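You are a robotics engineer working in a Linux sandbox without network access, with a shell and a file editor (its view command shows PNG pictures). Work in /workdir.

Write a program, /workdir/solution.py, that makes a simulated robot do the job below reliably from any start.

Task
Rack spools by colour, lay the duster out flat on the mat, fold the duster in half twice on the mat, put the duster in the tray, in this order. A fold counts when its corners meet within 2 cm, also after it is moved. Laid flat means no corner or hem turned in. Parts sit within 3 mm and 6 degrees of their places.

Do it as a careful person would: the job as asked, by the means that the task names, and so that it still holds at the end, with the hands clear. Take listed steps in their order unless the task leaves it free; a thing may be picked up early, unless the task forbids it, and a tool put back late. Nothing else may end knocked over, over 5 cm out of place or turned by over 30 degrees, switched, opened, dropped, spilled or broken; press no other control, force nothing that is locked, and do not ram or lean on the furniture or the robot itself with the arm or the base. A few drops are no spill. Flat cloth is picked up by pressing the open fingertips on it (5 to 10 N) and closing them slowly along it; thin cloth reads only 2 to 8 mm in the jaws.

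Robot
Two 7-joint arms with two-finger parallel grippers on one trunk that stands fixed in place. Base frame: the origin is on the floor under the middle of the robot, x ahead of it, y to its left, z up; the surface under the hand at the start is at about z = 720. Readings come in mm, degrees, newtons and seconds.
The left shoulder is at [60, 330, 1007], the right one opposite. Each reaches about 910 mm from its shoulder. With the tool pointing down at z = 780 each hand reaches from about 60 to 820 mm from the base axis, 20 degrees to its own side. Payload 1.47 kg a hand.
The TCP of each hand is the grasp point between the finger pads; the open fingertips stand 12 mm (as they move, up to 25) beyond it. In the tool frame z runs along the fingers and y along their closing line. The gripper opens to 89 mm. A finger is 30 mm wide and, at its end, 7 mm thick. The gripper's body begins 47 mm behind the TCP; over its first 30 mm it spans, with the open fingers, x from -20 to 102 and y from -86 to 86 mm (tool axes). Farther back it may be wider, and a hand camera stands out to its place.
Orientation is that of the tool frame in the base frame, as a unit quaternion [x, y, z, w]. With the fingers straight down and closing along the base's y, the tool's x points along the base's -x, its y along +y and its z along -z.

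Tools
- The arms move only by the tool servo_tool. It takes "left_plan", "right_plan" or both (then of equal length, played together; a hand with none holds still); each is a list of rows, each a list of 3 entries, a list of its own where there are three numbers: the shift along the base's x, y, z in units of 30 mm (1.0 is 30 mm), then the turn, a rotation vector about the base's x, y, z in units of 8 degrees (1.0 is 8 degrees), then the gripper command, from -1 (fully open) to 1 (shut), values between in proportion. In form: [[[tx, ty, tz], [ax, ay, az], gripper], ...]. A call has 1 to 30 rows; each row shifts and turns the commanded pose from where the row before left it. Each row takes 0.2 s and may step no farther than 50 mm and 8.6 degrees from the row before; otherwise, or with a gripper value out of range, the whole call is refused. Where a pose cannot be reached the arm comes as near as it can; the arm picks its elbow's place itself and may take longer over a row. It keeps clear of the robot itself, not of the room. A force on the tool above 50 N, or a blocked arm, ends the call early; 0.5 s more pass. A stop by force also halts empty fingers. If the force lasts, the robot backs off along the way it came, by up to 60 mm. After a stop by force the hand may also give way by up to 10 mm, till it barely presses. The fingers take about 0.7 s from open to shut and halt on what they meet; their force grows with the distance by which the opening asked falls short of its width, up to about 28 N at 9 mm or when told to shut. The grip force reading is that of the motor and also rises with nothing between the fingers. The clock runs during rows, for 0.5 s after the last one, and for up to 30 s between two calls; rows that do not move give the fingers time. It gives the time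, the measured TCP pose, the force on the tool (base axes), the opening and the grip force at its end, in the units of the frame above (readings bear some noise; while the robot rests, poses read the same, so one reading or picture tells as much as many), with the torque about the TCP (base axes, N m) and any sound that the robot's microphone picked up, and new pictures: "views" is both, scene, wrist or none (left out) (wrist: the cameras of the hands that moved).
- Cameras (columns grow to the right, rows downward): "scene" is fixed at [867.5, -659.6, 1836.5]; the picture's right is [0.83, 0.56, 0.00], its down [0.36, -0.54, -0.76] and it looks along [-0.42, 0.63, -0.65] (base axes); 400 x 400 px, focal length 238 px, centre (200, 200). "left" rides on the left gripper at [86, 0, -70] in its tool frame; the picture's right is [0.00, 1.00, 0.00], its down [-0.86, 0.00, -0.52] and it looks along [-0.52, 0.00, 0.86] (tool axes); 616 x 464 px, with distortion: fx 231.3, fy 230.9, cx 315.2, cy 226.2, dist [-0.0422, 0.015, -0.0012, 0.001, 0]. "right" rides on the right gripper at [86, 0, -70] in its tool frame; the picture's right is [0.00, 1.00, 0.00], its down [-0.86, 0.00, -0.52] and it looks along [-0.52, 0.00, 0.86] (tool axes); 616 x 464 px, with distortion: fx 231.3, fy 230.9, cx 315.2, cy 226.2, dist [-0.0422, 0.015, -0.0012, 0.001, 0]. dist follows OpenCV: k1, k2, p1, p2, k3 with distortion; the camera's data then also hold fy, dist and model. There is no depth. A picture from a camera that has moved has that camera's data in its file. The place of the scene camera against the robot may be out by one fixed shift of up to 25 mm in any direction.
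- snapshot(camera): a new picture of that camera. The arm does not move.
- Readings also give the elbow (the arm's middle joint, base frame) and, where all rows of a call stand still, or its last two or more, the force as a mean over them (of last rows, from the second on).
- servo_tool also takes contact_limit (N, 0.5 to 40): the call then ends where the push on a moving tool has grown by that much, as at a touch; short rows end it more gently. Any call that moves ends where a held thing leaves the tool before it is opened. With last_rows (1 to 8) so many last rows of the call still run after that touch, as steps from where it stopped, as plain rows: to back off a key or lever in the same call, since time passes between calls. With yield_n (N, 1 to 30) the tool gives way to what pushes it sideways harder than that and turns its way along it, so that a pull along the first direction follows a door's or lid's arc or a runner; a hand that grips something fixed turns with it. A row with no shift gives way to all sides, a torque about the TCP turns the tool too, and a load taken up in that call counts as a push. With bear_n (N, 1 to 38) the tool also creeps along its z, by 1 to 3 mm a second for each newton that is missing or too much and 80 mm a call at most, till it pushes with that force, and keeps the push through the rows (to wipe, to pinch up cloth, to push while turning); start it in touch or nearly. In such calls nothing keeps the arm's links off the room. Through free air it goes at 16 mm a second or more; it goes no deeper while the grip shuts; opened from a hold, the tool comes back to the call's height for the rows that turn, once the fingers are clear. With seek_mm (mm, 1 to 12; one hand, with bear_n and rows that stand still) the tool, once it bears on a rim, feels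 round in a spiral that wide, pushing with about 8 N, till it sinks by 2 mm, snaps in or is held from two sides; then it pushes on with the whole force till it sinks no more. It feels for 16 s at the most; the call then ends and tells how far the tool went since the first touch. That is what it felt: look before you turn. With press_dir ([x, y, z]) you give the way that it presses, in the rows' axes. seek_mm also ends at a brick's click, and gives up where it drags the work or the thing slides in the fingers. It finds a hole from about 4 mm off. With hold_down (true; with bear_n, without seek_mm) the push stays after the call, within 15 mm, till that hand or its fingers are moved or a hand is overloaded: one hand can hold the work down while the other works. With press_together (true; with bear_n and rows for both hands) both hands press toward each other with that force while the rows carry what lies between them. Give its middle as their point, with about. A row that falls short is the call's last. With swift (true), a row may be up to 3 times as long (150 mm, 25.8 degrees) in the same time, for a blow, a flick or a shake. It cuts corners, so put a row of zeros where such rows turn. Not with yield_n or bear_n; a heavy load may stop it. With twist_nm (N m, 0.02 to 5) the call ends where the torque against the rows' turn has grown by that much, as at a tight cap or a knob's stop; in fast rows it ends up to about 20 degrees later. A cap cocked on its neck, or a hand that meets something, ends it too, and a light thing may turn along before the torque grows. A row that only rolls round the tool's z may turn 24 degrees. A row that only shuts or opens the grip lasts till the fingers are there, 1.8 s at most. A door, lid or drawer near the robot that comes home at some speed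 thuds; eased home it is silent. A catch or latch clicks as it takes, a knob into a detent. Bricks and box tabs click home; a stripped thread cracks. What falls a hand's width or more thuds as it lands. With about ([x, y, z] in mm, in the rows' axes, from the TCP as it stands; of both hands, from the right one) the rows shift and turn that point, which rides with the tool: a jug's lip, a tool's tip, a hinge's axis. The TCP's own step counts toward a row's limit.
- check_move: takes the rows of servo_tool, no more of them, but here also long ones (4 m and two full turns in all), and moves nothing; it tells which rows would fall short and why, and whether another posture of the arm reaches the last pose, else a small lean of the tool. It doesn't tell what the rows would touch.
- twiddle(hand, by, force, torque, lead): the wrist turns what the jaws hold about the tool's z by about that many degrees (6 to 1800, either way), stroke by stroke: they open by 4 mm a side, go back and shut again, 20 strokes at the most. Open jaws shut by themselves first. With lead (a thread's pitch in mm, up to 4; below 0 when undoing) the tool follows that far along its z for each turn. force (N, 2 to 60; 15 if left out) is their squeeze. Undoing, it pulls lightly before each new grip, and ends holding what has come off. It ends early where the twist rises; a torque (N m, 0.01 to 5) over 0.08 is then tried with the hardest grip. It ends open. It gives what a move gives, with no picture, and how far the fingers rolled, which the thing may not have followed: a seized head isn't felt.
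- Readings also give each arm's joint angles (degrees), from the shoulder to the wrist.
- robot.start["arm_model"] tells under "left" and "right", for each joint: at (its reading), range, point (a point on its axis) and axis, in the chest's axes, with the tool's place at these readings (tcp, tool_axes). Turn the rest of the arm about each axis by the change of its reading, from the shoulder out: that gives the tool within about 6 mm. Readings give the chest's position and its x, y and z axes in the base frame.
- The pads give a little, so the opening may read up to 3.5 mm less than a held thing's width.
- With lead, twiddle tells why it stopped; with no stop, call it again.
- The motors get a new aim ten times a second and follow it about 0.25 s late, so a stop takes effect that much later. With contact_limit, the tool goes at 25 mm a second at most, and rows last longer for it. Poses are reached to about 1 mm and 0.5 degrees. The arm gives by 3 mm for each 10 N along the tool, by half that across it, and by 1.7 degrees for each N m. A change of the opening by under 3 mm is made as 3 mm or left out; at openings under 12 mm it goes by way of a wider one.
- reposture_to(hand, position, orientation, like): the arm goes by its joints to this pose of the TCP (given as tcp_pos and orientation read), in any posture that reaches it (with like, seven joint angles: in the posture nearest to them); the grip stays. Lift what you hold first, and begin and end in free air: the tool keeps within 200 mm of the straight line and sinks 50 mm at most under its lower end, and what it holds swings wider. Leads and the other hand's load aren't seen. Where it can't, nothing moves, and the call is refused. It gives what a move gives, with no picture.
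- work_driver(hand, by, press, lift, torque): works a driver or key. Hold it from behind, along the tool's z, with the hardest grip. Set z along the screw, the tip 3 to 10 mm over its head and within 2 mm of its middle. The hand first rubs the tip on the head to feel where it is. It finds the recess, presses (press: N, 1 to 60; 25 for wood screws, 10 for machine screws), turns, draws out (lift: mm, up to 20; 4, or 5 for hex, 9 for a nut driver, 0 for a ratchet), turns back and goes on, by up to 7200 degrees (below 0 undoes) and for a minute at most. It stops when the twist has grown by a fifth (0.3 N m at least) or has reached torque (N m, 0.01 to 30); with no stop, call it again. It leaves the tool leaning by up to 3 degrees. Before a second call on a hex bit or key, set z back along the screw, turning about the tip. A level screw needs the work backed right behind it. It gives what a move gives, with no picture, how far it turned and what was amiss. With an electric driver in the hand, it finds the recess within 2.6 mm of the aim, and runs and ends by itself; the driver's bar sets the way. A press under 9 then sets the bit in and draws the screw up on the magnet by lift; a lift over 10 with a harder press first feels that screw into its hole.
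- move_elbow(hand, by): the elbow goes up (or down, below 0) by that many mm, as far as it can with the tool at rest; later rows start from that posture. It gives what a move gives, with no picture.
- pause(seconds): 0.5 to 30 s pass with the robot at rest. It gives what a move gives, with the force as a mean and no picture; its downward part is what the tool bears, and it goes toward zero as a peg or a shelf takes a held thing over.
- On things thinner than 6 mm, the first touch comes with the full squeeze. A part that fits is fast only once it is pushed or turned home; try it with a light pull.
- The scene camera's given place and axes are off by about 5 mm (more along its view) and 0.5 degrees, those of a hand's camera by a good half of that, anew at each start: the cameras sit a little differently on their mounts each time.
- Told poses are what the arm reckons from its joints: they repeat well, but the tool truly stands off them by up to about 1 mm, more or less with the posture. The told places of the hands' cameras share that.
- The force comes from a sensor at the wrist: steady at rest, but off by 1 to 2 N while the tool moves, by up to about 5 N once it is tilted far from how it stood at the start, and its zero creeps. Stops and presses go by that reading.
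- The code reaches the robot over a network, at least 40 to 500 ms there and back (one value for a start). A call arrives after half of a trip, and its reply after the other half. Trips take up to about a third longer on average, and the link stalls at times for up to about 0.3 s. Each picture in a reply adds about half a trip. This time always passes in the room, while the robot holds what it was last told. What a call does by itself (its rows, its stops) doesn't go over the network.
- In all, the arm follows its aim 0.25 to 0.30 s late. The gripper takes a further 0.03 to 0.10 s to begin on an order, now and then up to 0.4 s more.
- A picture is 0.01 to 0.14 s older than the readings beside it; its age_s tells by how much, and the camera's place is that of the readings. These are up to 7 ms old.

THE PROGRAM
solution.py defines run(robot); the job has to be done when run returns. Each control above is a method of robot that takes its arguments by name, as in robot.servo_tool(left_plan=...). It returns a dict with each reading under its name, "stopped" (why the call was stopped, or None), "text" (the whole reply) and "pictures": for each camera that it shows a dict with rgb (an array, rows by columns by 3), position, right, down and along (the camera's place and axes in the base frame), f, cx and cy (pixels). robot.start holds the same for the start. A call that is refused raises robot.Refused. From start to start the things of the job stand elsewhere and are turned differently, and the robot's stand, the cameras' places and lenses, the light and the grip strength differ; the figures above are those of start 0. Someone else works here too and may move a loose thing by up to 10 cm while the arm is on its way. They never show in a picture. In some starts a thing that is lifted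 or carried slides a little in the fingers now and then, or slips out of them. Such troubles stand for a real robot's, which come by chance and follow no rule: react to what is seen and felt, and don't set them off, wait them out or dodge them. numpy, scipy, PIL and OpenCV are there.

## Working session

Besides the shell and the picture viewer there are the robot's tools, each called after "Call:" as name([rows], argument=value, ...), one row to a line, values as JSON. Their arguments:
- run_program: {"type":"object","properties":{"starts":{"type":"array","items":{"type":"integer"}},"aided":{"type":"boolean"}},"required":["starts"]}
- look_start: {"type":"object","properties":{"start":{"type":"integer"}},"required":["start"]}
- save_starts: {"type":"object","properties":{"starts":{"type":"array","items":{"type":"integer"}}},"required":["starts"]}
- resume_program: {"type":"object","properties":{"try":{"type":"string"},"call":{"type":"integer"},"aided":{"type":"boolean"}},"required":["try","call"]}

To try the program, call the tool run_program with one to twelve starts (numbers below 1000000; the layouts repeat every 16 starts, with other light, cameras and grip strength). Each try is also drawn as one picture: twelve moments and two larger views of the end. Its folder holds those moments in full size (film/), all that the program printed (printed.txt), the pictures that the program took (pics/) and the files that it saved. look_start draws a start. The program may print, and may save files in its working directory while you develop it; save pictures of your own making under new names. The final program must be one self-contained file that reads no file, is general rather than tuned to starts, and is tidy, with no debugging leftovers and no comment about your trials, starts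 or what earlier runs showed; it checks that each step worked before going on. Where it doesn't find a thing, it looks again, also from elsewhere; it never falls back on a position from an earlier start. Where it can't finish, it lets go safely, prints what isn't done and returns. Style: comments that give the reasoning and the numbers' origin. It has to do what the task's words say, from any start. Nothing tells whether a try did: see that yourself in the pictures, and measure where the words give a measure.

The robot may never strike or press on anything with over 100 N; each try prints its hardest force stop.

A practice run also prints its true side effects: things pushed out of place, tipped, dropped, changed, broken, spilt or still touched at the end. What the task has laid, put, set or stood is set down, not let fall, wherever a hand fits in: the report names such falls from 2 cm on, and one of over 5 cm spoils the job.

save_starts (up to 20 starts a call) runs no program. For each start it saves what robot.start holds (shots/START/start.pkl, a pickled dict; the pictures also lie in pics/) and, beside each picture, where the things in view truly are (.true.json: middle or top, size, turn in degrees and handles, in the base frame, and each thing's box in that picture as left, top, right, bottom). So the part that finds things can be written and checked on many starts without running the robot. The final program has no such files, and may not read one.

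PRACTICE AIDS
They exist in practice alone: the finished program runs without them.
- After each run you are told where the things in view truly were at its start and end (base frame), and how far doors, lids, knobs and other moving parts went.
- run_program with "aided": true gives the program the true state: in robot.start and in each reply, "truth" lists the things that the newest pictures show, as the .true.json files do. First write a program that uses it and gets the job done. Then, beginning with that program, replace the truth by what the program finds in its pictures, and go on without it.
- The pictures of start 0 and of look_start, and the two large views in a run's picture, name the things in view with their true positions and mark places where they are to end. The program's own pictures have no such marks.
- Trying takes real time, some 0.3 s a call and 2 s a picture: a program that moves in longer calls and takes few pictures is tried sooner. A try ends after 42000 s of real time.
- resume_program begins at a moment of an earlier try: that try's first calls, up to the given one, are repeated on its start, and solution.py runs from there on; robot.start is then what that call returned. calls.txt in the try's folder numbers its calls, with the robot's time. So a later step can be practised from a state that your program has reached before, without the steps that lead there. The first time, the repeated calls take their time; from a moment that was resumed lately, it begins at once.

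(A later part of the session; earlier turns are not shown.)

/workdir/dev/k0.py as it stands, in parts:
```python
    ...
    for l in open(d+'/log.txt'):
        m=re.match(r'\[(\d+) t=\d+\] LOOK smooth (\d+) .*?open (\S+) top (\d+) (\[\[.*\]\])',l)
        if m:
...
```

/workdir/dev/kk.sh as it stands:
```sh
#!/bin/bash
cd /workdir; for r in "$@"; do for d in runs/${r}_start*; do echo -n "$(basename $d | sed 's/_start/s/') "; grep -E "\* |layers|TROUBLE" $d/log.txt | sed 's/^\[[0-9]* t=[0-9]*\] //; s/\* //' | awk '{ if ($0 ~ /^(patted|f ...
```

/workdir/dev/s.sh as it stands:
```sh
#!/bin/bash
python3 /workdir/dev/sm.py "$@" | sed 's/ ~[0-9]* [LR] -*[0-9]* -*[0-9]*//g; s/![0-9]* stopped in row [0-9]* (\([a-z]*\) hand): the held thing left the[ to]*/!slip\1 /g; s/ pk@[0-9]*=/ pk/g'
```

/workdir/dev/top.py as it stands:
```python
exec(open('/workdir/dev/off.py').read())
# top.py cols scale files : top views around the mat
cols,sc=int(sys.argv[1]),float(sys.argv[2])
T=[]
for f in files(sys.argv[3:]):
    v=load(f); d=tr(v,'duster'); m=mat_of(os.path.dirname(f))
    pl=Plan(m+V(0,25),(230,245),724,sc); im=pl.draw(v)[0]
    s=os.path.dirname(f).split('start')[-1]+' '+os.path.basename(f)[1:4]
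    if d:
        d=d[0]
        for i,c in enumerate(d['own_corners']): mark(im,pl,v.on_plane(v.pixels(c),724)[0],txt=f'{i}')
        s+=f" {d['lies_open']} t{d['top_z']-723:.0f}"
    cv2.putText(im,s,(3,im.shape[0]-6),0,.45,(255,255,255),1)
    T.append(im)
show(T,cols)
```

Call:
run_program(starts=[92,93,94,95,96,97,98,99,100,101,102,103], aided=true)

```text
start 92: the program ran to its end; ended at 411 s after 147 calls; force stops 0; side effects: none; picture: runs/122_start92/film.png
truly, at the start (base frame, mm): spool middle [524.0, -502.0, 746.0], turned 170.0 degrees; spool middle [422.0, -362.0, 746.0], turned 12.0 degrees; spool middle [653.0, -490.0, 746.0], turned 109.0 degrees; spool middle [504.0, -366.0, 746.0], turned -61.0 degrees; spool middle [428.0, -486.0, 746.0], turned 125.0 degrees; spool middle [584.0, -378.0, 746.0], turned 11.0 degrees; duster middle [454.0, 280.0, 735.0], its own corners [[513.0, 380.0, 721.0], [459.0, 303.0, 721.0], [409.0, 265.0, 746.0], [532.0, 311.0, 721.0]], 30% lying open; mat top [600.0, -25.0, 723.0], turned -90.0 degrees; duster tray top [730.0, 300.0, 724.0], turned -90.0 degrees; tray middle [730.0, 300.0, 731.0], turned -90.0 degrees; spool rack middle [605.0, -255.0, 749.0], turned -90.0 degrees
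truly, at the end (base frame, mm): spool middle [524.0, -502.0, 746.0], turned 170.0 degrees; spool middle [422.0, -362.0, 746.0], turned 12.0 degrees; spool middle [653.0, -490.0, 746.0], turned 109.0 degrees; spool middle [504.0, -366.0, 746.0], turned -61.0 degrees; spool middle [428.0, -486.0, 746.0], turned 125.0 degrees; spool middle [584.0, -378.0, 746.0], turned 11.0 degrees; duster middle [724.0, 300.0, 727.0], its own corners [[664.0, 231.0, 739.0], [663.0, 230.0, 731.0], [654.0, 233.0, 725.0], [653.0, 239.0, 725.0]], 27% lying open; mat top [600.0, -25.0, 723.0], turned -90.0 degrees; duster tray top [730.0, 300.0, 724.0], turned -90.0 degrees; tray middle [730.0, 300.0, 731.0], turned -90.0 degrees; spool rack middle [605.0, -255.0, 749.0], turned -90.0 degrees; magnifying glass middle [785.0, 622.0, 729.0], turned -70.0 degrees; mug middle [915.0, 592.0, 767.0], turned -50.0 degrees

start 93: the program ran to its end; ended at 505 s after 208 calls; force stops 0; side effects: none; picture: runs/122_start93/film.png
truly, at the start (base frame, mm): spool middle [540.0, -363.0, 746.0], turned 7.0 degrees; spool middle [358.0, -316.0, 746.0], turned 118.0 degrees; spool middle [572.0, -438.0, 746.0], turned -66.0 degrees; spool middle [498.0, -274.0, 746.0], turned -142.0 degrees; spool middle [447.0, -437.0, 746.0], turned -47.0 degrees; spool middle [586.0, -250.0, 746.0], turned 7.0 degrees; duster middle [414.0, 389.0, 736.0], its own corners [[478.0, 479.0, 721.0], [427.0, 399.0, 721.0], [417.0, 363.0, 734.0], [473.0, 433.0, 721.0]], 29% lying open; mat top [550.0, 75.0, 723.0], turned -90.0 degrees; duster tray top [680.0, 400.0, 724.0], turned -90.0 degrees; spool rack middle [555.0, -155.0, 749.0], turned -90.0 degrees; tray middle [680.0, 400.0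, 731.0], turned -90.0 degrees
truly, at the end (base frame, mm): spool middle [540.0, -363.0, 746.0], turned 7.0 degrees; spool middle [358.0, -316.0, 746.0], turned 118.0 degrees; spool middle [572.0, -438.0, 746.0], turned -66.0 degrees; spool middle [498.0, -274.0, 746.0], turned -142.0 degrees; spool middle [447.0, -437.0, 746.0], turned -47.0 degrees; spool middle [586.0, -250.0, 746.0], turned 7.0 degrees; duster middle [689.0, 395.0, 728.0], its own corners [[632.0, 319.0, 732.0], [631.0, 319.0, 729.0], [625.0, 322.0, 726.0], [623.0, 329.0, 725.0]], 26% lying open; mat top [550.0, 75.0, 723.0], turned -90.0 degrees; duster tray top [680.0, 400.0, 724.0], turned -90.0 degrees; tray middle [680.0, 400.0, 731.0], turned -90.0 degrees; spool rack middle [555.0, -155.0, 749.0], turned -90.0 degrees; magnifying glass middle [735.0, 722.0, 729.0], turned -70.0 degrees; mug middle [865.0, 692.0, 767.0], turned -50.0 degrees

start 94: the program ran to its end; ended at 797 s after 288 calls; force stops 0; side effects: none; picture: runs/122_start94/film.png
truly, at the start (base frame, mm): spool middle [627.0, -548.0, 746.0], turned 79.0 degrees; spool middle [446.0, -415.0, 746.0], turned 162.0 degrees; spool middle [702.0, -487.0, 746.0], turned 165.0 degrees; spool middle [541.0, -431.0, 746.0], turned -19.0 degrees; spool middle [522.0, -529.0, 746.0], turned -68.0 degrees; spool middle [669.0, -396.0, 746.0], turned 56.0 degrees; duster middle [467.0, 296.0, 738.0], its own corners [[511.0, 394.0, 721.0], [449.0, 295.0, 721.0], [495.0, 272.0, 721.0], [494.0, 350.0, 722.0]], 27% lying open; mat top [600.0, -75.0, 723.0], turned -90.0 degrees; duster tray top [730.0, 250.0, 724.0], turned -90.0 degrees; blue shorts middle [604.0, -848.0, 740.0], its own corners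 (two of the hem, then the upper outer ends) [[666.0, -924.0, 751.0], [566.0, -855.0, 721.0], [669.0, -836.0, 722.0], [642.0, -943.0, 730.0]], the middle of its top edge [714.0, -904.0, 723.0], 25% lying open
truly, at the end (base frame, mm): spool middle [627.0, -548.0, 746.0], turned 79.0 degrees; spool middle [446.0, -415.0, 746.0], turned 162.0 degrees; spool middle [702.0, -487.0, 746.0], turned 165.0 degrees; spool middle [541.0, -431.0, 746.0], turned -19.0 degrees; spool middle [522.0, -529.0, 746.0], turned -68.0 degrees; spool middle [669.0, -396.0, 746.0], turned 56.0 degrees; duster middle [572.0, -126.0, 727.0], its own corners [[513.0, -197.0, 741.0], [536.0, -187.0, 726.0], [507.0, -194.0, 724.0], [500.0, -183.0, 724.0]], 27% lying open; mat top [600.0, -75.0, 723.0], turned -90.0 degrees; duster tray top [730.0, 250.0, 724.0], turned -90.0 degrees; spool rack middle [605.0, -305.0, 749.0], turned -90.0 degrees; tray middle [730.0, 250.0, 731.0], turned -90.0 degrees

start 95: the program ran to its end; ended at 352 s after 147 calls; force stops 0; side effects: none; picture: runs/122_start95/film.png
truly, at the start (base frame, mm): spool middle [458.0, -488.0, 746.0], turned 79.0 degrees; spool middle [419.0, -404.0, 746.0], turned 165.0 degrees; spool middle [568.0, -450.0, 746.0], turned -171.0 degrees; spool middle [492.0, -329.0, 746.0], turned 93.0 degrees; spool middle [341.0, -398.0, 746.0], turned 22.0 degrees; spool middle [645.0, -333.0, 746.0], turned 13.0 degrees; duster middle [389.0, 299.0, 732.0], its own corners [[390.0, 417.0, 721.0], [367.0, 319.0, 721.0], [354.0, 245.0, 726.0], [460.0, 329.0, 721.0]], 36% lying open; mat top [500.0, -25.0, 723.0], turned -90.0 degrees; duster tray top [630.0, 300.0, 724.0], turned -90.0 degrees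; tray middle [630.0, 300.0, 731.0], turned -90.0 degrees; blue shorts middle [504.0, -798.0, 740.0], its own corners (two of the hem, then the upper outer ends) [[566.0, -874.0, 751.0], [466.0, -805.0, 721.0], [569.0, -786.0, 722.0], [542.0, -893.0, 730.0]], the middle of its top edge [614.0, -854.0, 723.0], 25% lying open
truly, at the end (base frame, mm): spool middle [458.0, -488.0, 746.0], turned 79.0 degrees; spool middle [419.0, -404.0, 746.0], turned 165.0 degrees; spool middle [568.0, -450.0, 746.0], turned -171.0 degrees; spool middle [492.0, -329.0, 746.0], turned 93.0 degrees; spool middle [341.0, -398.0, 746.0], turned 22.0 degrees; spool middle [645.0, -333.0, 746.0], turned 13.0 degrees; duster middle [622.0, 304.0, 727.0], its own corners [[558.0, 241.0, 737.0], [556.0, 237.0, 728.0], [556.0, 236.0, 725.0], [555.0, 240.0, 725.0]], 26% lying open; mat top [500.0, -25.0, 723.0], turned -90.0 degrees; duster tray top [630.0, 300.0, 724.0], turned -90.0 degrees; tray middle [630.0, 300.0, 731.0], turned -90.0 degrees; magnifying glass middle [685.0, 622.0, 729.0], turned -70.0 degrees; spool rack middle [505.0, -255.0, 749.0], turned -90.0 degrees; mug middle [815.0, 592.0, 767.0], turned -50.0 degrees

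start 96: the program ran to its end; ended at 409 s after 154 calls; force stops 0; side effects: none; picture: runs/122_start96/film.png
truly, at the start (base frame, mm): spool middle [555.0, -374.0, 746.0], turned -101.0 degrees; spool middle [434.0, -334.0, 746.0], turned -98.0 degrees; spool middle [573.0, -455.0, 746.0], turned 7.0 degrees; spool middle [548.0, -297.0, 746.0], turned 128.0 degrees; spool middle [487.0, -427.0, 746.0], turned 179.0 degrees; spool middle [679.0, -333.0, 746.0], turned 95.0 degrees; duster middle [516.0, 349.0, 737.0], its own corners [[547.0, 467.0, 721.0], [516.0, 372.0, 720.0], [438.0, 277.0, 721.0], [550.0, 338.0, 721.0]], 26% lying open; mat top [600.0, 25.0, 723.0], turned -90.0 degrees; duster tray top [730.0, 350.0, 724.0], turned -90.0 degrees; spool rack middle [605.0, -205.0, 749.0], turned -90.0 degrees; tray middle [730.0, 350.0, 731.0], turned -90.0 degrees
truly, at the end (base frame, mm): spool middle [555.0, -374.0, 746.0], turned -101.0 degrees; spool middle [434.0, -334.0, 746.0], turned -98.0 degrees; spool middle [573.0, -455.0, 746.0], turned 7.0 degrees; spool middle [548.0, -297.0, 746.0], turned 128.0 degrees; spool middle [487.0, -427.0, 746.0], turned 179.0 degrees; spool middle [679.0, -333.0, 746.0], turned 95.0 degrees; duster middle [728.0, 352.0, 727.0], its own corners [[663.0, 284.0, 729.0], [667.0, 282.0, 728.0], [657.0, 287.0, 727.0], [656.0, 292.0, 725.0]], 27% lying open; mat top [600.0, 25.0, 723.0], turned -90.0 degrees; duster tray top [730.0, 350.0, 724.0], turned -90.0 degrees; tray middle [730.0, 350.0, 731.0], turned -90.0 degrees; spool rack middle [605.0, -205.0, 749.0], turned -90.0 degrees; magnifying glass middle [785.0, 672.0, 729.0], turned -70.0 degrees; mug middle [915.0, 642.0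, 767.0], turned -50.0 degrees

start 97: the program ran to its end; ended at 422 s after 172 calls; force stops 0; side effects: none; picture: runs/122_start97/film.png
truly, at the start (base frame, mm): spool middle [497.0, -447.0, 746.0], turned 165.0 degrees; spool middle [385.0, -355.0, 746.0], turned -16.0 degrees; spool middle [783.0, -370.0, 746.0], turned -13.0 degrees; spool middle [495.0, -372.0, 746.0], turned -16.0 degrees; spool middle [385.0, -494.0, 746.0], turned 31.0 degrees; spool middle [656.0, -367.0, 746.0], turned 25.0 degrees; duster middle [410.0, 348.0, 737.0], its own corners [[468.0, 441.0, 721.0], [402.0, 365.0, 721.0], [420.0, 306.0, 767.0], [471.0, 401.0, 721.0]], 31% lying open; mat top [550.0, -25.0, 723.0], turned -90.0 degrees; duster tray top [680.0, 300.0, 724.0], turned -90.0 degrees; spool rack middle [555.0, -255.0, 749.0], turned -90.0 degrees; tray middle [680.0, 300.0, 731.0], turned -90.0 degrees
truly, at the end (base frame, mm): spool middle [497.0, -447.0, 746.0], turned 165.0 degrees; spool middle [385.0, -355.0, 746.0], turned -16.0 degrees; spool middle [783.0, -370.0, 746.0], turned -13.0 degrees; spool middle [495.0, -372.0, 746.0], turned -16.0 degrees; spool middle [385.0, -494.0, 746.0], turned 31.0 degrees; spool middle [656.0, -367.0, 746.0], turned 25.0 degrees; duster middle [672.0, 298.0, 727.0], its own corners [[605.0, 237.0, 738.0], [603.0, 235.0, 729.0], [601.0, 234.0, 725.0], [600.0, 237.0, 725.0]], 26% lying open; mat top [550.0, -25.0, 723.0], turned -90.0 degrees; duster tray top [680.0, 300.0, 724.0], turned -90.0 degrees; tray middle [680.0, 300.0, 731.0], turned -90.0 degrees; spool rack middle [555.0, -255.0, 749.0], turned -90.0 degrees; magnifying glass middle [735.0, 622.0, 729.0], turned -70.0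 degrees; mug middle [865.0, 592.0, 767.0], turned -50.0 degrees

start 98: the program ran to its end; ended at 753 s after 294 calls; force stops 0; side effects: none; picture: runs/122_start98/film.png
truly, at the start (base frame, mm): spool middle [562.0, -565.0, 746.0], turned 124.0 degrees; spool middle [540.0, -404.0, 746.0], turned 77.0 degrees; spool middle [751.0, -514.0, 746.0], turned 25.0 degrees; spool middle [634.0, -402.0, 746.0], turned 117.0 degrees; spool middle [551.0, -484.0, 746.0], turned 31.0 degrees; spool middle [758.0, -404.0, 746.0], turned -158.0 degrees; duster middle [507.0, 302.0, 739.0], its own corners [[547.0, 394.0, 721.0], [494.0, 308.0, 721.0], [549.0, 285.0, 727.0], [549.0, 359.0, 721.0]], 28% lying open; mat top [650.0, -75.0, 723.0], turned -90.0 degrees; duster tray top [780.0, 250.0, 724.0], turned -90.0 degrees
truly, at the end (base frame, mm): spool middle [562.0, -565.0, 746.0], turned 124.0 degrees; spool middle [540.0, -404.0, 746.0], turned 77.0 degrees; spool middle [751.0, -514.0, 746.0], turned 25.0 degrees; spool middle [634.0, -402.0, 746.0], turned 117.0 degrees; spool middle [551.0, -484.0, 746.0], turned 31.0 degrees; spool middle [758.0, -404.0, 746.0], turned -158.0 degrees; duster middle [692.0, -78.0, 725.0], its own corners [[552.0, -195.0, 739.0], [826.0, -212.0, 732.0], [836.0, 49.0, 723.0], [553.0, 63.0, 730.0]], 95% lying open; mat top [650.0, -75.0, 723.0], turned -90.0 degrees; duster tray top [780.0, 250.0, 724.0], turned -90.0 degrees; spool rack middle [655.0, -305.0, 749.0], turned -90.0 degrees; tray middle [780.0, 250.0, 731.0], turned -90.0 degrees

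start 99: the program ran to its end; ended at 405 s after 161 calls; force stops 0; side effects: none; picture: runs/122_start99/film.png
truly, at the start (base frame, mm): spool middle [563.0, -403.0, 746.0], turned -93.0 degrees; spool middle [347.0, -368.0, 746.0], turned 15.0 degrees; spool middle [748.0, -323.0, 746.0], turned -6.0 degrees; spool middle [472.0, -347.0, 746.0], turned -165.0 degrees; spool middle [420.0, -489.0, 746.0], turned -128.0 degrees; spool middle [665.0, -339.0, 746.0], turned 116.0 degrees; duster middle [406.0, 361.0, 737.0], its own corners [[440.0, 469.0, 721.0], [406.0, 383.0, 720.0], [395.0, 326.0, 755.0], [460.0, 416.0, 721.0]], 24% lying open; mat top [500.0, -25.0, 723.0], turned -90.0 degrees; duster tray top [630.0, 300.0, 724.0], turned -90.0 degrees; blue shorts middle [504.0, -798.0, 740.0], its own corners (two of the hem, then the upper outer ends) [[566.0, -874.0, 751.0], [466.0, -805.0, 721.0], [569.0, -786.0, 722.0], [542.0, -893.0, 730.0]], the middle of its top edge [614.0, -854.0, 723.0], 25% lying open; tray middle [630.0, 300.0, 731.0], turned -90.0 degrees
truly, at the end (base frame, mm): spool middle [563.0, -403.0, 746.0], turned -93.0 degrees; spool middle [347.0, -368.0, 746.0], turned 15.0 degrees; spool middle [748.0, -323.0, 746.0], turned -6.0 degrees; spool middle [472.0, -347.0, 746.0], turned -165.0 degrees; spool middle [420.0, -489.0, 746.0], turned -128.0 degrees; spool middle [665.0, -339.0, 746.0], turned 116.0 degrees; duster middle [642.0, 293.0, 727.0], its own corners [[598.0, 215.0, 735.0], [591.0, 211.0, 725.0], [593.0, 211.0, 729.0], [596.0, 211.0, 730.0]], 27% lying open; mat top [500.0, -25.0, 723.0], turned -90.0 degrees; duster tray top [630.0, 300.0, 724.0], turned -90.0 degrees; tray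 middle [630.0, 300.0, 731.0], turned -90.0 degrees; spool rack middle [505.0, -255.0, 749.0], turned -90.0 degrees; magnifying glass middle [685.0, 622.0, 729.0], turned -70.0 degrees; mug middle [815.0, 592.0, 767.0], turned -50.0 degrees

start 100: the program ran to its end; ended at 547 s after 207 calls; force stops 0; side effects: none; picture: runs/122_start100/film.png
truly, at the start (base frame, mm): spool middle [510.0, -461.0, 746.0], turned 159.0 degrees; spool middle [386.0, -313.0, 746.0], turned -1.0 degrees; spool middle [672.0, -303.0, 746.0], turned -86.0 degrees; spool middle [484.0, -289.0, 746.0], turned 120.0 degrees; spool middle [366.0, -381.0, 746.0], turned 179.0 degrees; spool middle [589.0, -316.0, 746.0], turned 19.0 degrees; duster middle [408.0, 374.0, 735.0], its own corners [[455.0, 475.0, 721.0], [380.0, 384.0, 721.0], [398.0, 354.0, 762.0], [457.0, 437.0, 721.0]], 29% lying open; mat top [500.0, 25.0, 723.0], turned -90.0 degrees; duster tray top [630.0, 350.0, 724.0], turned -90.0 degrees; spool rack middle [505.0, -205.0, 749.0], turned -90.0 degrees; tray middle [630.0, 350.0, 731.0], turned -90.0 degrees
truly, at the end (base frame, mm): spool middle [510.0, -461.0, 746.0], turned 159.0 degrees; spool middle [386.0, -313.0, 746.0], turned -1.0 degrees; spool middle [672.0, -303.0, 746.0], turned -86.0 degrees; spool middle [484.0, -289.0, 746.0], turned 120.0 degrees; spool middle [366.0, -381.0, 746.0], turned 179.0 degrees; spool middle [589.0, -316.0, 746.0], turned 19.0 degrees; duster middle [500.0, 203.0, 746.0], its own corners [[540.0, 221.0, 721.0], [461.0, 269.0, 721.0], [424.0, 178.0, 736.0], [466.0, 235.0, 721.0]], 20% lying open; mat top [500.0, 25.0, 723.0], turned -90.0 degrees; duster tray top [630.0, 350.0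, 724.0], turned -90.0 degrees; spool rack middle [505.0, -205.0, 749.0], turned -90.0 degrees; tray middle [630.0, 350.0, 731.0], turned -90.0 degrees

start 101: the program ran to its end; ended at 384 s after 154 calls; force stops 0; side effects: none; picture: runs/122_start101/film.png
truly, at the start (base frame, mm): spool middle [522.0, -315.0, 746.0], turned -111.0 degrees; spool middle [424.0, -279.0, 746.0], turned -122.0 degrees; spool middle [685.0, -358.0, 746.0], turned -49.0 degrees; spool middle [543.0, -240.0, 746.0], turned 153.0 degrees; spool middle [435.0, -370.0, 746.0], turned -135.0 degrees; spool middle [701.0, -268.0, 746.0], turned 61.0 degrees; duster middle [481.0, 428.0, 734.0], its own corners [[506.0, 545.0, 721.0], [475.0, 458.0, 720.0], [448.0, 404.0, 741.0], [557.0, 490.0, 721.0]], 31% lying open; mat top [600.0, 75.0, 723.0], turned -90.0 degrees; duster tray top [730.0, 400.0, 724.0], turned -90.0 degrees; spool rack middle [605.0, -155.0, 749.0], turned -90.0 degrees
truly, at the end (base frame, mm): spool middle [522.0, -315.0, 746.0], turned -111.0 degrees; spool middle [424.0, -279.0, 746.0], turned -122.0 degrees; spool middle [685.0, -358.0, 746.0], turned -49.0 degrees; spool middle [543.0, -240.0, 746.0], turned 153.0 degrees; spool middle [435.0, -370.0, 746.0], turned -135.0 degrees; spool middle [701.0, -268.0, 746.0], turned 61.0 degrees; duster middle [721.0, 402.0, 727.0], its own corners [[649.0, 340.0, 732.0], [650.0, 337.0, 730.0], [649.0, 339.0, 726.0], [649.0, 340.0, 725.0]], 27% lying open; mat top [600.0, 75.0, 723.0], turned -90.0 degrees; duster tray top [730.0, 400.0, 724.0], turned -90.0 degrees; tray middle [730.0, 400.0, 731.0], turned -90.0 degrees; spool rack middle [605.0, -155.0, 749.0], turned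 -90.0 degrees; magnifying glass middle [785.0, 722.0, 729.0], turned -70.0 degrees; mug middle [915.0, 692.0, 767.0], turned -50.0 degrees

start 102: the program ran to its end; ended at 568 s after 223 calls; force stops 0; side effects: none; picture: runs/122_start102/film.png
truly, at the start (base frame, mm): spool middle [538.0, -297.0, 746.0], turned 76.0 degrees; spool middle [386.0, -131.0, 746.0], turned 117.0 degrees; spool middle [701.0, -138.0, 746.0], turned -4.0 degrees; spool middle [538.0, -93.0, 746.0], turned -4.0 degrees; spool middle [434.0, -238.0, 746.0], turned 172.0 degrees; spool middle [615.0, -104.0, 746.0], turned -5.0 degrees; duster middle [411.0, 517.0, 736.0], its own corners [[448.0, 635.0, 721.0], [405.0, 545.0, 721.0], [372.0, 500.0, 722.0], [468.0, 520.0, 721.0]], 27% lying open; mat top [550.0, 225.0, 723.0], turned -90.0 degrees; duster tray top [680.0, 550.0, 724.0], turned -90.0 degrees; spool rack middle [555.0, -5.0, 749.0], turned -90.0 degrees; tray middle [680.0, 550.0, 731.0], turned -90.0 degrees
truly, at the end (base frame, mm): spool middle [538.0, -297.0, 746.0], turned 76.0 degrees; spool middle [386.0, -131.0, 746.0], turned 117.0 degrees; spool middle [701.0, -138.0, 746.0], turned -4.0 degrees; spool middle [538.0, -93.0, 746.0], turned -4.0 degrees; spool middle [434.0, -238.0, 746.0], turned 172.0 degrees; spool middle [615.0, -104.0, 746.0], turned -5.0 degrees; duster middle [563.0, 216.0, 724.0], its own corners [[718.0, 339.0, 724.0], [428.0, 365.0, 724.0], [408.0, 97.0, 729.0], [694.0, 73.0, 740.0]], 98% lying open; mat top [550.0, 225.0, 723.0], turned -90.0 degrees; duster tray top [680.0, 550.0, 724.0], turned -90.0 degrees; spool rack middle [555.0, -5.0, 749.0], turned -90.0 degrees; tray middle [680.0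, 550.0, 731.0], turned -90.0 degrees

start 103: the program ran to its end; ended at 426 s after 154 calls; force stops 0; side effects: none; picture: runs/122_start103/film.png
truly, at the start (base frame, mm): spool middle [483.0, -452.0, 746.0], turned 108.0 degrees; spool middle [353.0, -293.0, 746.0], turned 57.0 degrees; spool middle [713.0, -294.0, 746.0], turned 6.0 degrees; spool middle [509.0, -341.0, 746.0], turned 80.0 degrees; spool middle [339.0, -384.0, 746.0], turned -34.0 degrees; spool middle [633.0, -335.0, 746.0], turned -97.0 degrees; duster middle [392.0, 336.0, 736.0], its own corners [[381.0, 451.0, 721.0], [368.0, 342.0, 721.0], [392.0, 291.0, 771.0], [406.0, 389.0, 721.0]], 31% lying open; mat top [500.0, 25.0, 723.0], turned -90.0 degrees; duster tray top [630.0, 350.0, 724.0], turned -90.0 degrees; tray middle [630.0, 350.0, 731.0], turned -90.0 degrees; blue shorts middle [504.0, -748.0, 740.0], its own corners (two of the hem, then the upper outer ends) [[566.0, -824.0, 751.0], [466.0, -755.0, 721.0], [569.0, -736.0, 722.0], [542.0, -843.0, 730.0]], the middle of its top edge [614.0, -804.0, 723.0], 25% lying open
truly, at the end (base frame, mm): spool middle [483.0, -452.0, 746.0], turned 108.0 degrees; spool middle [353.0, -293.0, 746.0], turned 57.0 degrees; spool middle [713.0, -294.0, 746.0], turned 6.0 degrees; spool middle [509.0, -341.0, 746.0], turned 80.0 degrees; spool middle [339.0, -384.0, 746.0], turned -34.0 degrees; spool middle [633.0, -335.0, 746.0], turned -97.0 degrees; duster middle [622.0, 355.0, 727.0], its own corners [[552.0, 292.0, 728.0], [553.0, 292.0, 727.0], [549.0, 293.0, 725.0], [549.0, 295.0, 725.0]], 26% lying open; mat top [500.0, 25.0, 723.0], turned -90.0 degrees; duster tray top [630.0, 350.0,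 724.0], turned -90.0 degrees; tray middle [630.0, 350.0, 731.0], turned -90.0 degrees; magnifying glass middle [685.0, 672.0, 729.0], turned -70.0 degrees; spool rack middle [505.0, -205.0, 749.0], turned -90.0 degrees; mug middle [815.0, 642.0, 767.0], turned -50.0 degrees
```

```bash
cd /workdir && dev/s.sh 122 | cut -c1-900; python3 dev/tk.py 122
```

```text
== 92:
  @10 .3 g2.3 len375 g2.9 span395 tri@42 adv62 g2.1 @71=.89/f33 p1un3 @79=1.0/f4 FLAT g2.3/2.3 F1@88(274x150) pk19 [0 0][1.5 4.6] high 7 * feel 0.9 [0.6 0.8 2. ] lean 10 g3.9 pk24 pk24 pk22 pk21 [0 7][6.5 8.5] high 9 * feel 1.8 [0.6 0.6 0.4] lean 1 pk20 [0 7][6.9 7.8] high 8 DUSTER True
== 93:
  @9 .29 g1.9 len304 g3.2 span317 span330 len372 g2.4 span387 tri@63 adv50 g2.4 @91=.88/f72 p1un3 @99=.88/f36 p1un3 @107=.88/f35 p1un3 @115=.88/f35 psweep1 @123=.94/f23 p1un3 @131=1.0/f7 p02 @139=1.0/f3 FLAT g2.4/2.4 F1@149(276x151) pk11 [0 0][1.7 1.6] high 3 * feel 0.6 [0.5 0.8 0.2] lean 0 g4.0 pk15 pk22 pk21 pk15 [0 9][7 6.4] high 3 * feel 1.4 [1.3 1.  0.7] lean 0 pk15 [0 5][7.2 6.9] high 4 DUSTER True
== 94:
  @10 .27 g2.5 len320 g6.1 span341 span353 len367 g2.2 span396 tri@63 adv36 g2.2 @92=.8/f60 p1un3 @100=.95/f14 pbend1 @108=.95/f16 pbend1 @116=.95/f16 pbend0 @124=.96/f14 pbend0 @132=.95/f12 p02 @140=.98/f12 p1un3 @148=1.0/f12 p02 @156=.99/f12 p1un3 @164=1.0/f12 X(duster does not come flat)
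  @172 1.0 * relay g2.5 g2.5 @198=.89/f56 p1un3 @206=1.0/f14 pbend2 @212=1.0/f14 pbend2 @218=1.0/f14 p02 @226=1.0/f12 p1un3 @234=1.0/f12 p02 @242=1.0/f12 p1un3 @250=1.0/f11 pbend1 @258=1.0/f8 pbend1 @266=1.0/f8 FLAT g8.3/2.5 F1@276(275x148) pk36 [2 4][9 7.9] high 16 X(corners do not meet) DUSTER False
== 95:
  @10 .36 g2.0 len369 g2.0 span396 tri@42 adv45 g2.0 @70=.9/f40 p1un3 @78=1.0/f4 FLAT g2.5/2.5 F1@87(275x153) pk15 [0 0][0.6 1.6] high 11 * feel 1.1 [0.4 0.7 0.4] lean 0 g2.5 pk12 pk11 pk12 pk14 [2 0][2.4 1.5] high 10 * feel 1.9 [0.7 0.9 0.8] lean 0 pk13 [0 0][2.6 1.6] high 10 DUSTER True
== 96:
  @10 .26 g2.0 len372 g2.0 span395 tri@42 adv62 g2.5 @70=.89/f66 p1un3 @78=.95/f10 p02 @86=.98/f2 FLAT g2.0/2.0 F1@95(279x152) pk16 [0 2][4.7 5.2] high 4 * feel 0.1 [0.6 0.8 0.5] lean 0 g2.0 pk17 pk16 pk16 pk15 [0 7][7.8 8.5] high 2 * feel 1.0 [0.6 0.6 0.1] lean 0 pk15 [0 7][7.3 8 ] high 2 DUSTER True
== 97:
  @10 .31 g1.7 g2.0 len358 g8.2 span376 span388 tri@51 adv40 g2.0 @79=.83/f63 p1un3 @88=.99/f2 p03 @96=1.0/f2 p1un2 @104=.99/f3 FLAT g2.4/2.4 F1@113(271x150) pk14 [0 0][4.5 1.6] high 11 * feel 0.6 [1.  0.7 0.9] lean 0 g2.4 pk12 pk8 pk11 pk14 [0 0][3.2 2.6] high 10 * feel 1.4 [1.  1.1 0.8] lean 0 pk14 [0 0][4.1 2.6] high 10 DUSTER True
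== 98:
  @9 .28 g2.5 len358 g2.1 span385 tri@41 adv62 g2.1 @70=.89/f40 p1un3 @79=.99/f11 proll1 @87=.96/f35 p1un3 @95=.95/f14 psweep1 @103=.97/f10 p1un3 @111=.97/f9 pbend1 @119=.98/f10 p02 @127=.98/f2 FLAT g2.5/2.5 F1@136(270x154) pk43 [0 3][11.4 15.2] high 5 X(corners do not meet)
  @152 .29 g3.2 len344 g12.0 len369 g2.9 span389 tri@193 adv35 g2.1 @222=.79/f32 p1un3 @230=.97/f10 pbend0 @236=.97/f11 pbend0 @242=.97/f10 proll1 @250=.94/f30 p1un3 @258=.96/f11 psweep1 @266=.97/f11 p1un3 @274=.93/f12 proll1 @282=.9/f32 p1un3 @290=.95/f12 X(duster does not come flat) DUSTER False
== 99:
  @9 .24 g13.2 len264 g2.1 len350 g2.4 span397 tri@56 adv39 g2.1 @85=.87/f34 p1un3 @93=1.0/f3 FLAT g2.4/2.4 F1@102(290x138) pk12 [0 0][1.5 -1.3] high 10 * feel 1.3 [0.5 0.5 0.2] lean 0 g2.4 pk11 pk12 pk13 pk13 [0 4][-0.1 4.8] high 5 * feel 2.0 [0.7 0.9 0.4] lean 0 pk13 [0 4][0.8 4 ] high 4 DUSTER True
== 100:
  @10 .29 g2.3 len371 g2.1 span393 tri@43 adv22 adv55 g2.1 @79=.86/f49 p1un3 @87=1.0/f4 FLAT g2.3/2.8 F1@96(274x160) X(first fold is askew)
  @106 .53 g2.1 len304 g4.8 len285 g3.2 span298 span314 len310 g4.4 span336 span362 len314 g3.7 len324 g8.5 span338 !slipright X(duster slipped) DUSTER False
== 101:
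  @10 .31 g1.9 len371 g1.6 !slipright g1.9 span383 tri@49 adv66 g1.9 @78=.88/f49 p1un3 @86=1.0/f4 FLAT g2.4/2.4 F1@95(277x153) pk8 [0 0][2.8 3.5] high 5 * feel 0.4 [0.4 0.5 0. ] lean 0 g2.4 pk11 pk7 pk7 pk8 [0 0][4.9 3.8] high 6 * feel 1.0 [0.9 0.9 0.7] lean 0 pk7 [0 0][4.8 4.4] high 7 DUSTER True
== 102:
  @9 .27 g2.0 len327 g2.4 span391 tri@41 adv53 g3.2 @69=.4 X(duster does not come flat)
  @77 .4 g2.0 len376 g2.4 span396 tri@102 adv15 adv33 g2.8 @138=.78/f35 p1un3 @146=.94/f14 pbend1 @154=.95/f15 pbend1 @162=.96/f14 p02 @170=.98/f9 p1un3 @178=.96/f10 p03 @186=.97/f10 p02 @194=.99/f9 p1un3 @202=.97/f9 p02 @210=.99/f11 p1un3 @218=.98/f9 X(duster does not come flat) DUSTER False
== 103:
  @10 .31 g1.9 len371 g1.9 span395 tri@42 adv23 adv35 g2.9 @78=.9/f58 p1un3 @86=1.0/f2 FLAT g2.6/2.6 F1@95(272x150) pk6 [0 0][2.5 3.5] high 5 * feel 0.9 [1.  1.  0.9] lean 1 g1.9 pk8 pk8 pk7 pk7 [0 2][3.5 4.5] high 2 * feel 2.1 [1.1 0.5 0.8] lean 0 pk5 [0 2][4.4 4 ] high 2 DUSTER True
122s92 z[11,1,1,1] lf[8,-1,-1,-1] gp[4,1,1,3] an[115,97,113,113] | F1 1,5 | 19 [[4,-17,8],[5,-1,4],[1,-7,0]]
122s93 z[5,1,1,1] lf[3,-1,-1,0] gp[2,1,0,3] an[97,114,108,128] | F1 3,6 | 11 [[-1,-10,4],[1,-3,2],[1,-6,1]]
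122s94 z[15,11,1,18] lf[12,7,-3,15] gp[3,5,1,8] an[127,137,115,143] | F1 14,2 | 36 [[13,-14,17],[36,-4,2],[7,-11,0]]
122s95 z[12,3,1,1] lf[10,1,-2,-2] gp[3,0,2,6] an[118,103,103,114] | F1 9,5 | 15 [[2,0,14],[0,-2,3],[1,-5,0]]
122s96 z[1,1,4,4] lf[1,-1,1,3] gp[1,1,1,4] an[109,114,98,115] | F1 1,8 | 16 [[3,-15,5],[8,-13,4],[1,-8,3]]
122s97 z[12,1,1,1] lf[9,-2,-1,-1] gp[4,5,0,3] an[125,123,108,118] | F1 4,5 | 14 [[3,-8,11],[3,-1,4],[2,-5,0]]
122s98 z[6,3,1,10] lf[3,-1,-1,6] gp[3,2,0,1] an[99,105,115,113] | F1 2,4 | 43 [[19,-30,4],[30,-31,0],[1,-3,0]]
122s99 z[7,1,3,8] lf[6,-1,1,3] gp[3,2,1,1] an[123,111,96,108] | F1 3,5 | 12 [[3,-2,11],[3,-1,5],[1,-1,3]]
122s100 z[13,1,1,8] lf[10,-1,1,7] gp[2,1,4,2] an[118,103,124,113] | F1 16,25 X  the first fold is askew 
122s101 z[5,1,1,6] lf[3,-1,-1,4] gp[0,2,1,2] an[98,118,103,113] | F1 1,2 | 8 [[0,-6,6],[2,-1,4],[0,0,1]]
122s103 z[1,1,1,4] lf[-2,-2,-1,2] gp[2,2,0,2] an[105,115,100,107] | F1 3,3 | 6 [[-2,-4,4],[1,0,3],[-1,-2,1]]
```

```bash
cd /workdir && show(){ grep -E "LOOK|sides" runs/122_start$1/log.txt | grep -E "^\[($2) " | sed 's/ t=[0-9]*//; s/LOOK smooth //; s/area [0-9.]* //; s/ off .*fault/ f/; s/\.  */ /g' | cut -c1-150; }; echo 94; show 94 "100|108|116|124|132|148|164|206|250"; echo 98; show 98 "79|95|230|242|290"; echo 102; show 102 "146|162|170|194|218"; python3 dev/fo.py 122 100 98 94 | cut -c1-200; grep -E "pinch|advance" runs/122_start102/log.txt | head -5 | cut -c1-160
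```

```text
94
[100] 1 open 0.95 top 748 [[749,98,733],[458,104,734],[468,-145,724],[746,-160,742]]
[100] sides [281 263 293 263.] dent 14 gaps [16 12 1 5.] lifts [15 19 8 7.] angles [121 162 97 129.] skew -32 f 13.9
[108] 2 open 0.95 top 748 [[749,98,734],[458,104,734],[468,-145,724],[748,-165,743]]
[108] sides [286 265 291 264.] dent 16 gaps [17 10 2 6.] lifts [16 19 8 8.] angles [122 146 103 133.] skew -34 f 15.5
[116] 3 open 0.95 top 748 [[750,97,735],[461,101,734],[468,-145,724],[748,-169,744]]
[116] sides [288 271 290 260.] dent 16 gaps [17 12 1 5.] lifts [15 18 9 7.] angles [119 151 108 133.] skew -33 f 15.5
[124] 4 open 0.96 top 744 [[750,97,733],[460,95,734],[465,-148,724],[742,-168,744]]
[124] sides [288 269 288 264.] dent 4 gaps [16 11 1 3.] lifts [12 19 8 7.] angles [162 152 101 138.] skew -9 f 14.2
[132] 5 open 0.95 top 744 [[746,91,733],[457,90,733],[452,-154,730],[729,-171,744]]
[132] sides [285 265 286 262.] dent 6 gaps [13 10 1 2.] lifts [13 19 7 7.] angles [148 158 98 129.] skew 4 f 11.6
[148] 7 open 1.0 top 742 [[745,88,733],[453,95,734],[446,-176,724],[732,-174,742]]
[148] sides [292 273 291 271.] dent 6 gaps [ 1 14 0 3.] lifts [-2 13 8 7.] angles [119 144 111 129.] skew -10 f 12.1
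[164] 9 open 1.0 top 741 [[745,88,736],[454,92,734],[450,-180,724],[737,-173,741]]
[164] sides [294 273 290 269.] dent 7 gaps [ 0 14 0 4.] lifts [-2 12 11 6.] angles [108 138 117 135.] skew -12 f 12.5
[206] 1 open 1.0 top 738 [[742,88,738],[454,96,733],[450,-176,724],[728,-167,736]]
[206] sides [290 274 293 273.] dent 8 gaps [ 1 16 5 5.] lifts [-2 7 13 6.] angles [114 136 139 129.] skew -13 f 14.3
[250] 7 open 1.0 top 741 [[742,89,737],[453,94,734],[450,-179,724],[737,-173,741]]
[250] sides [293 272 291 271.] dent 2 gaps [ 1 13 2 4.] lifts [-3 11 12 6.] angles [119 141 128 128.] skew -14 f 10.6
98
[79] 1 open 0.99 top 734 [[797,94,734],[503,101,726],[504,-177,724],[786,-164,734]]
[79] sides [292 271 291 274.] dent 7 gaps [ 3 13 0 0.] lifts [-1 2 10 -1.] angles [113 135 103 98.] skew -5 f 11.2
[95] 3 open 0.95 top 735 [[795,88,734],[508,91,726],[516,-179,724],[794,-171,735]]
[95] sides [291 271 281 263.] dent 9 gaps [ 1 16 3 1.] lifts [-1 3 8 -1.] angles [115 136 100 100.] skew -27 f 14.2
[230] 1 open 0.97 top 738 [[519,-175,738],[794,-178,735],[810,79,728],[520,95,730]]
[230] sides [288 274 282 271.] dent 6 gaps [ 4 12 3 3.] lifts [13 3 4 2.] angles [126 133 104 111.] skew -23 f 10.5
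[242] 3 open 0.97 top 736 [[518,-172,736],[794,-178,735],[810,79,728],[520,95,730]]
[242] sides [289 274 282 272.] dent 6 gaps [ 6 12 2 3.] lifts [9 3 3 3.] angles [145 133 100 107.] skew -22 f 10.4
[290] 9 open 0.95 top 739 [[552,-195,739],[826,-212,732],[836,49,723],[553,63,730]]
[290] sides [292 272 277 258.] dent 3 gaps [ 6 13 1 1.] lifts [12 4 -4 3.] angles [151 144 114 107.] skew -29 f 12.0
102
[146] 1 open 0.94 top 741 [[715,344,724],[431,368,724],[415,104,732],[690,84,741]]
[146] sides [291 266 281 256.] dent 10 gaps [ 1 16 1 2.] lifts [ 8 12 -0 -1.] angles [ 94 138 101 125.] skew -34 f 14.5
[162] 3 open 0.96 top 740 [[720,337,725],[436,363,724],[418,99,731],[706,67,740]]
[162] sides [292 272 279 259.] dent 4 gaps [1 8 1 2.] lifts [ 8 16 1 -1.] angles [104 132 100 118.] skew -33 f 13.9
[170] 4 open 0.98 top 740 [[726,342,724],[435,362,724],[410,89,727],[703,72,740]]
[170] sides [294 271 283 269.] dent 4 gaps [1 6 1 0.] lifts [ 5 16 -0 -1.] angles [107 133 107 121.] skew -1 f 8.9
[194] 7 open 0.99 top 739 [[714,354,724],[418,375,724],[393,102,726],[684,84,739]]
[194] sides [292 269 290 269.] dent 3 gaps [1 4 1 1.] lifts [ 5 16 0 -0.] angles [106 141 106 120.] skew 5 f 8.9
[218] 10 open 0.98 top 740 [[718,339,724],[428,365,724],[408,97,729],[694,73,740]]
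[218] sides [291 270 284 263.] dent 3 gaps [0 9 2 2.] lifts [ 8 16 1 -0.] angles [107 158 104 119.] skew -21 f 8.9
s94 @266 FLAT [0, 1, 2, 3] sides [288. 272. 292. 267.] diag [395. 397.] z [15 11  1 18] top 18 turn -0.9
       [271 t=748] pinch w56 | l [603, 74, 750] y88 l1,0  g8.3 | r [604, -168, 750] y-92 l1,0  g2.5
    @276 fold 1 FL-NL [ -3   2 -14] FR-NR [ 2  0 -1] NL [503  92 738] NR [ 498 -183  725]
       [276 t=765] width 275 depth 148 right 145
    @283 packet 1.07 36 [[13,-14,17],[36,-4,2],[7,-11,0]] top 19 at [ 500 -183  724]
       [284 t=792] layers [2. 4.] over [9.  7.9] high 16
      X  the corners do not meet 
s98 @127 FLAT [0, 1, 2, 3] sides [294. 278. 294. 272.] diag [402. 403.] z [ 6  3  1 10] top 10 turn -1.2
       [132 t=327] pinch w56 | l [677, 52, 749] y88 l1,-0  g2.5 | r [675, -186, 749] y-92 l0,0  g2.5
    @136 fold 1 FL-NL [ 0 -1 -2] FR-NR [ 1  2 -3] NL [550  99 726] NR [ 548 -179  727]
       [136 t=343] width 270 depth 154 right 149
    @143 packet 1.12 43 [[19,-30,4],[30,-31,0],[1,-3,0]] top 18 at [ 550 -179  724]
       [144 t=370] layers [0. 3.] over [11.4 15.2] high 5
      X  the corners do not meet 
s100 @87 FLAT [0, 1, 2, 3] sides [294. 272. 292. 273.] diag [395. 406.] z [13  1  1  8] top 13 turn -2.4
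       [92 t=218] pinch w56 | l [508, 179, 749] y88 l0,-0  g2.3 | r [504, -63, 749] y-92 l-0,0  g2.8
    @96 fold 1 FL-NL [ 3 16 -1] FR-NR [-24   8   0] NL [398 182 725] NR [433 -89 724]
       [96 t=233] width 274 depth 160 right 152
      X  the first fold is askew 
[21 t=50] pinch w40 | l [458, 650, 745] y238 l0,0 F[0.4, -0.1, 6.8] g2.0
[32 t=88] pinch w56 | r [469, 204, 749] y-93 l0,0 F[0.0, -0.5, 6.7] g2.4
[48 t=132] advance 53 114
[53 t=146] pinch w48 | r [548, 280, 753] y-85 l-3,30 F[-4.6, -2.1, 8.4] g3.2
[65 t=177] unpinch | l [685, 369, 746] y225 l3,-0 F[-0.4, -0.4, 4.1] g50.4 | r [603, 197, 822] y-130 l20,4 F[0.1, -0.4, 0.0] g30.0
```

```bash
cd /workdir && python3 dev/top.py 4 1.25 122s94:99r,163r,205r 122s98:78r,229r 122s102:145r,217r,48r,56r,68r 122s100:86r,96r
```

```text
(no output)
```

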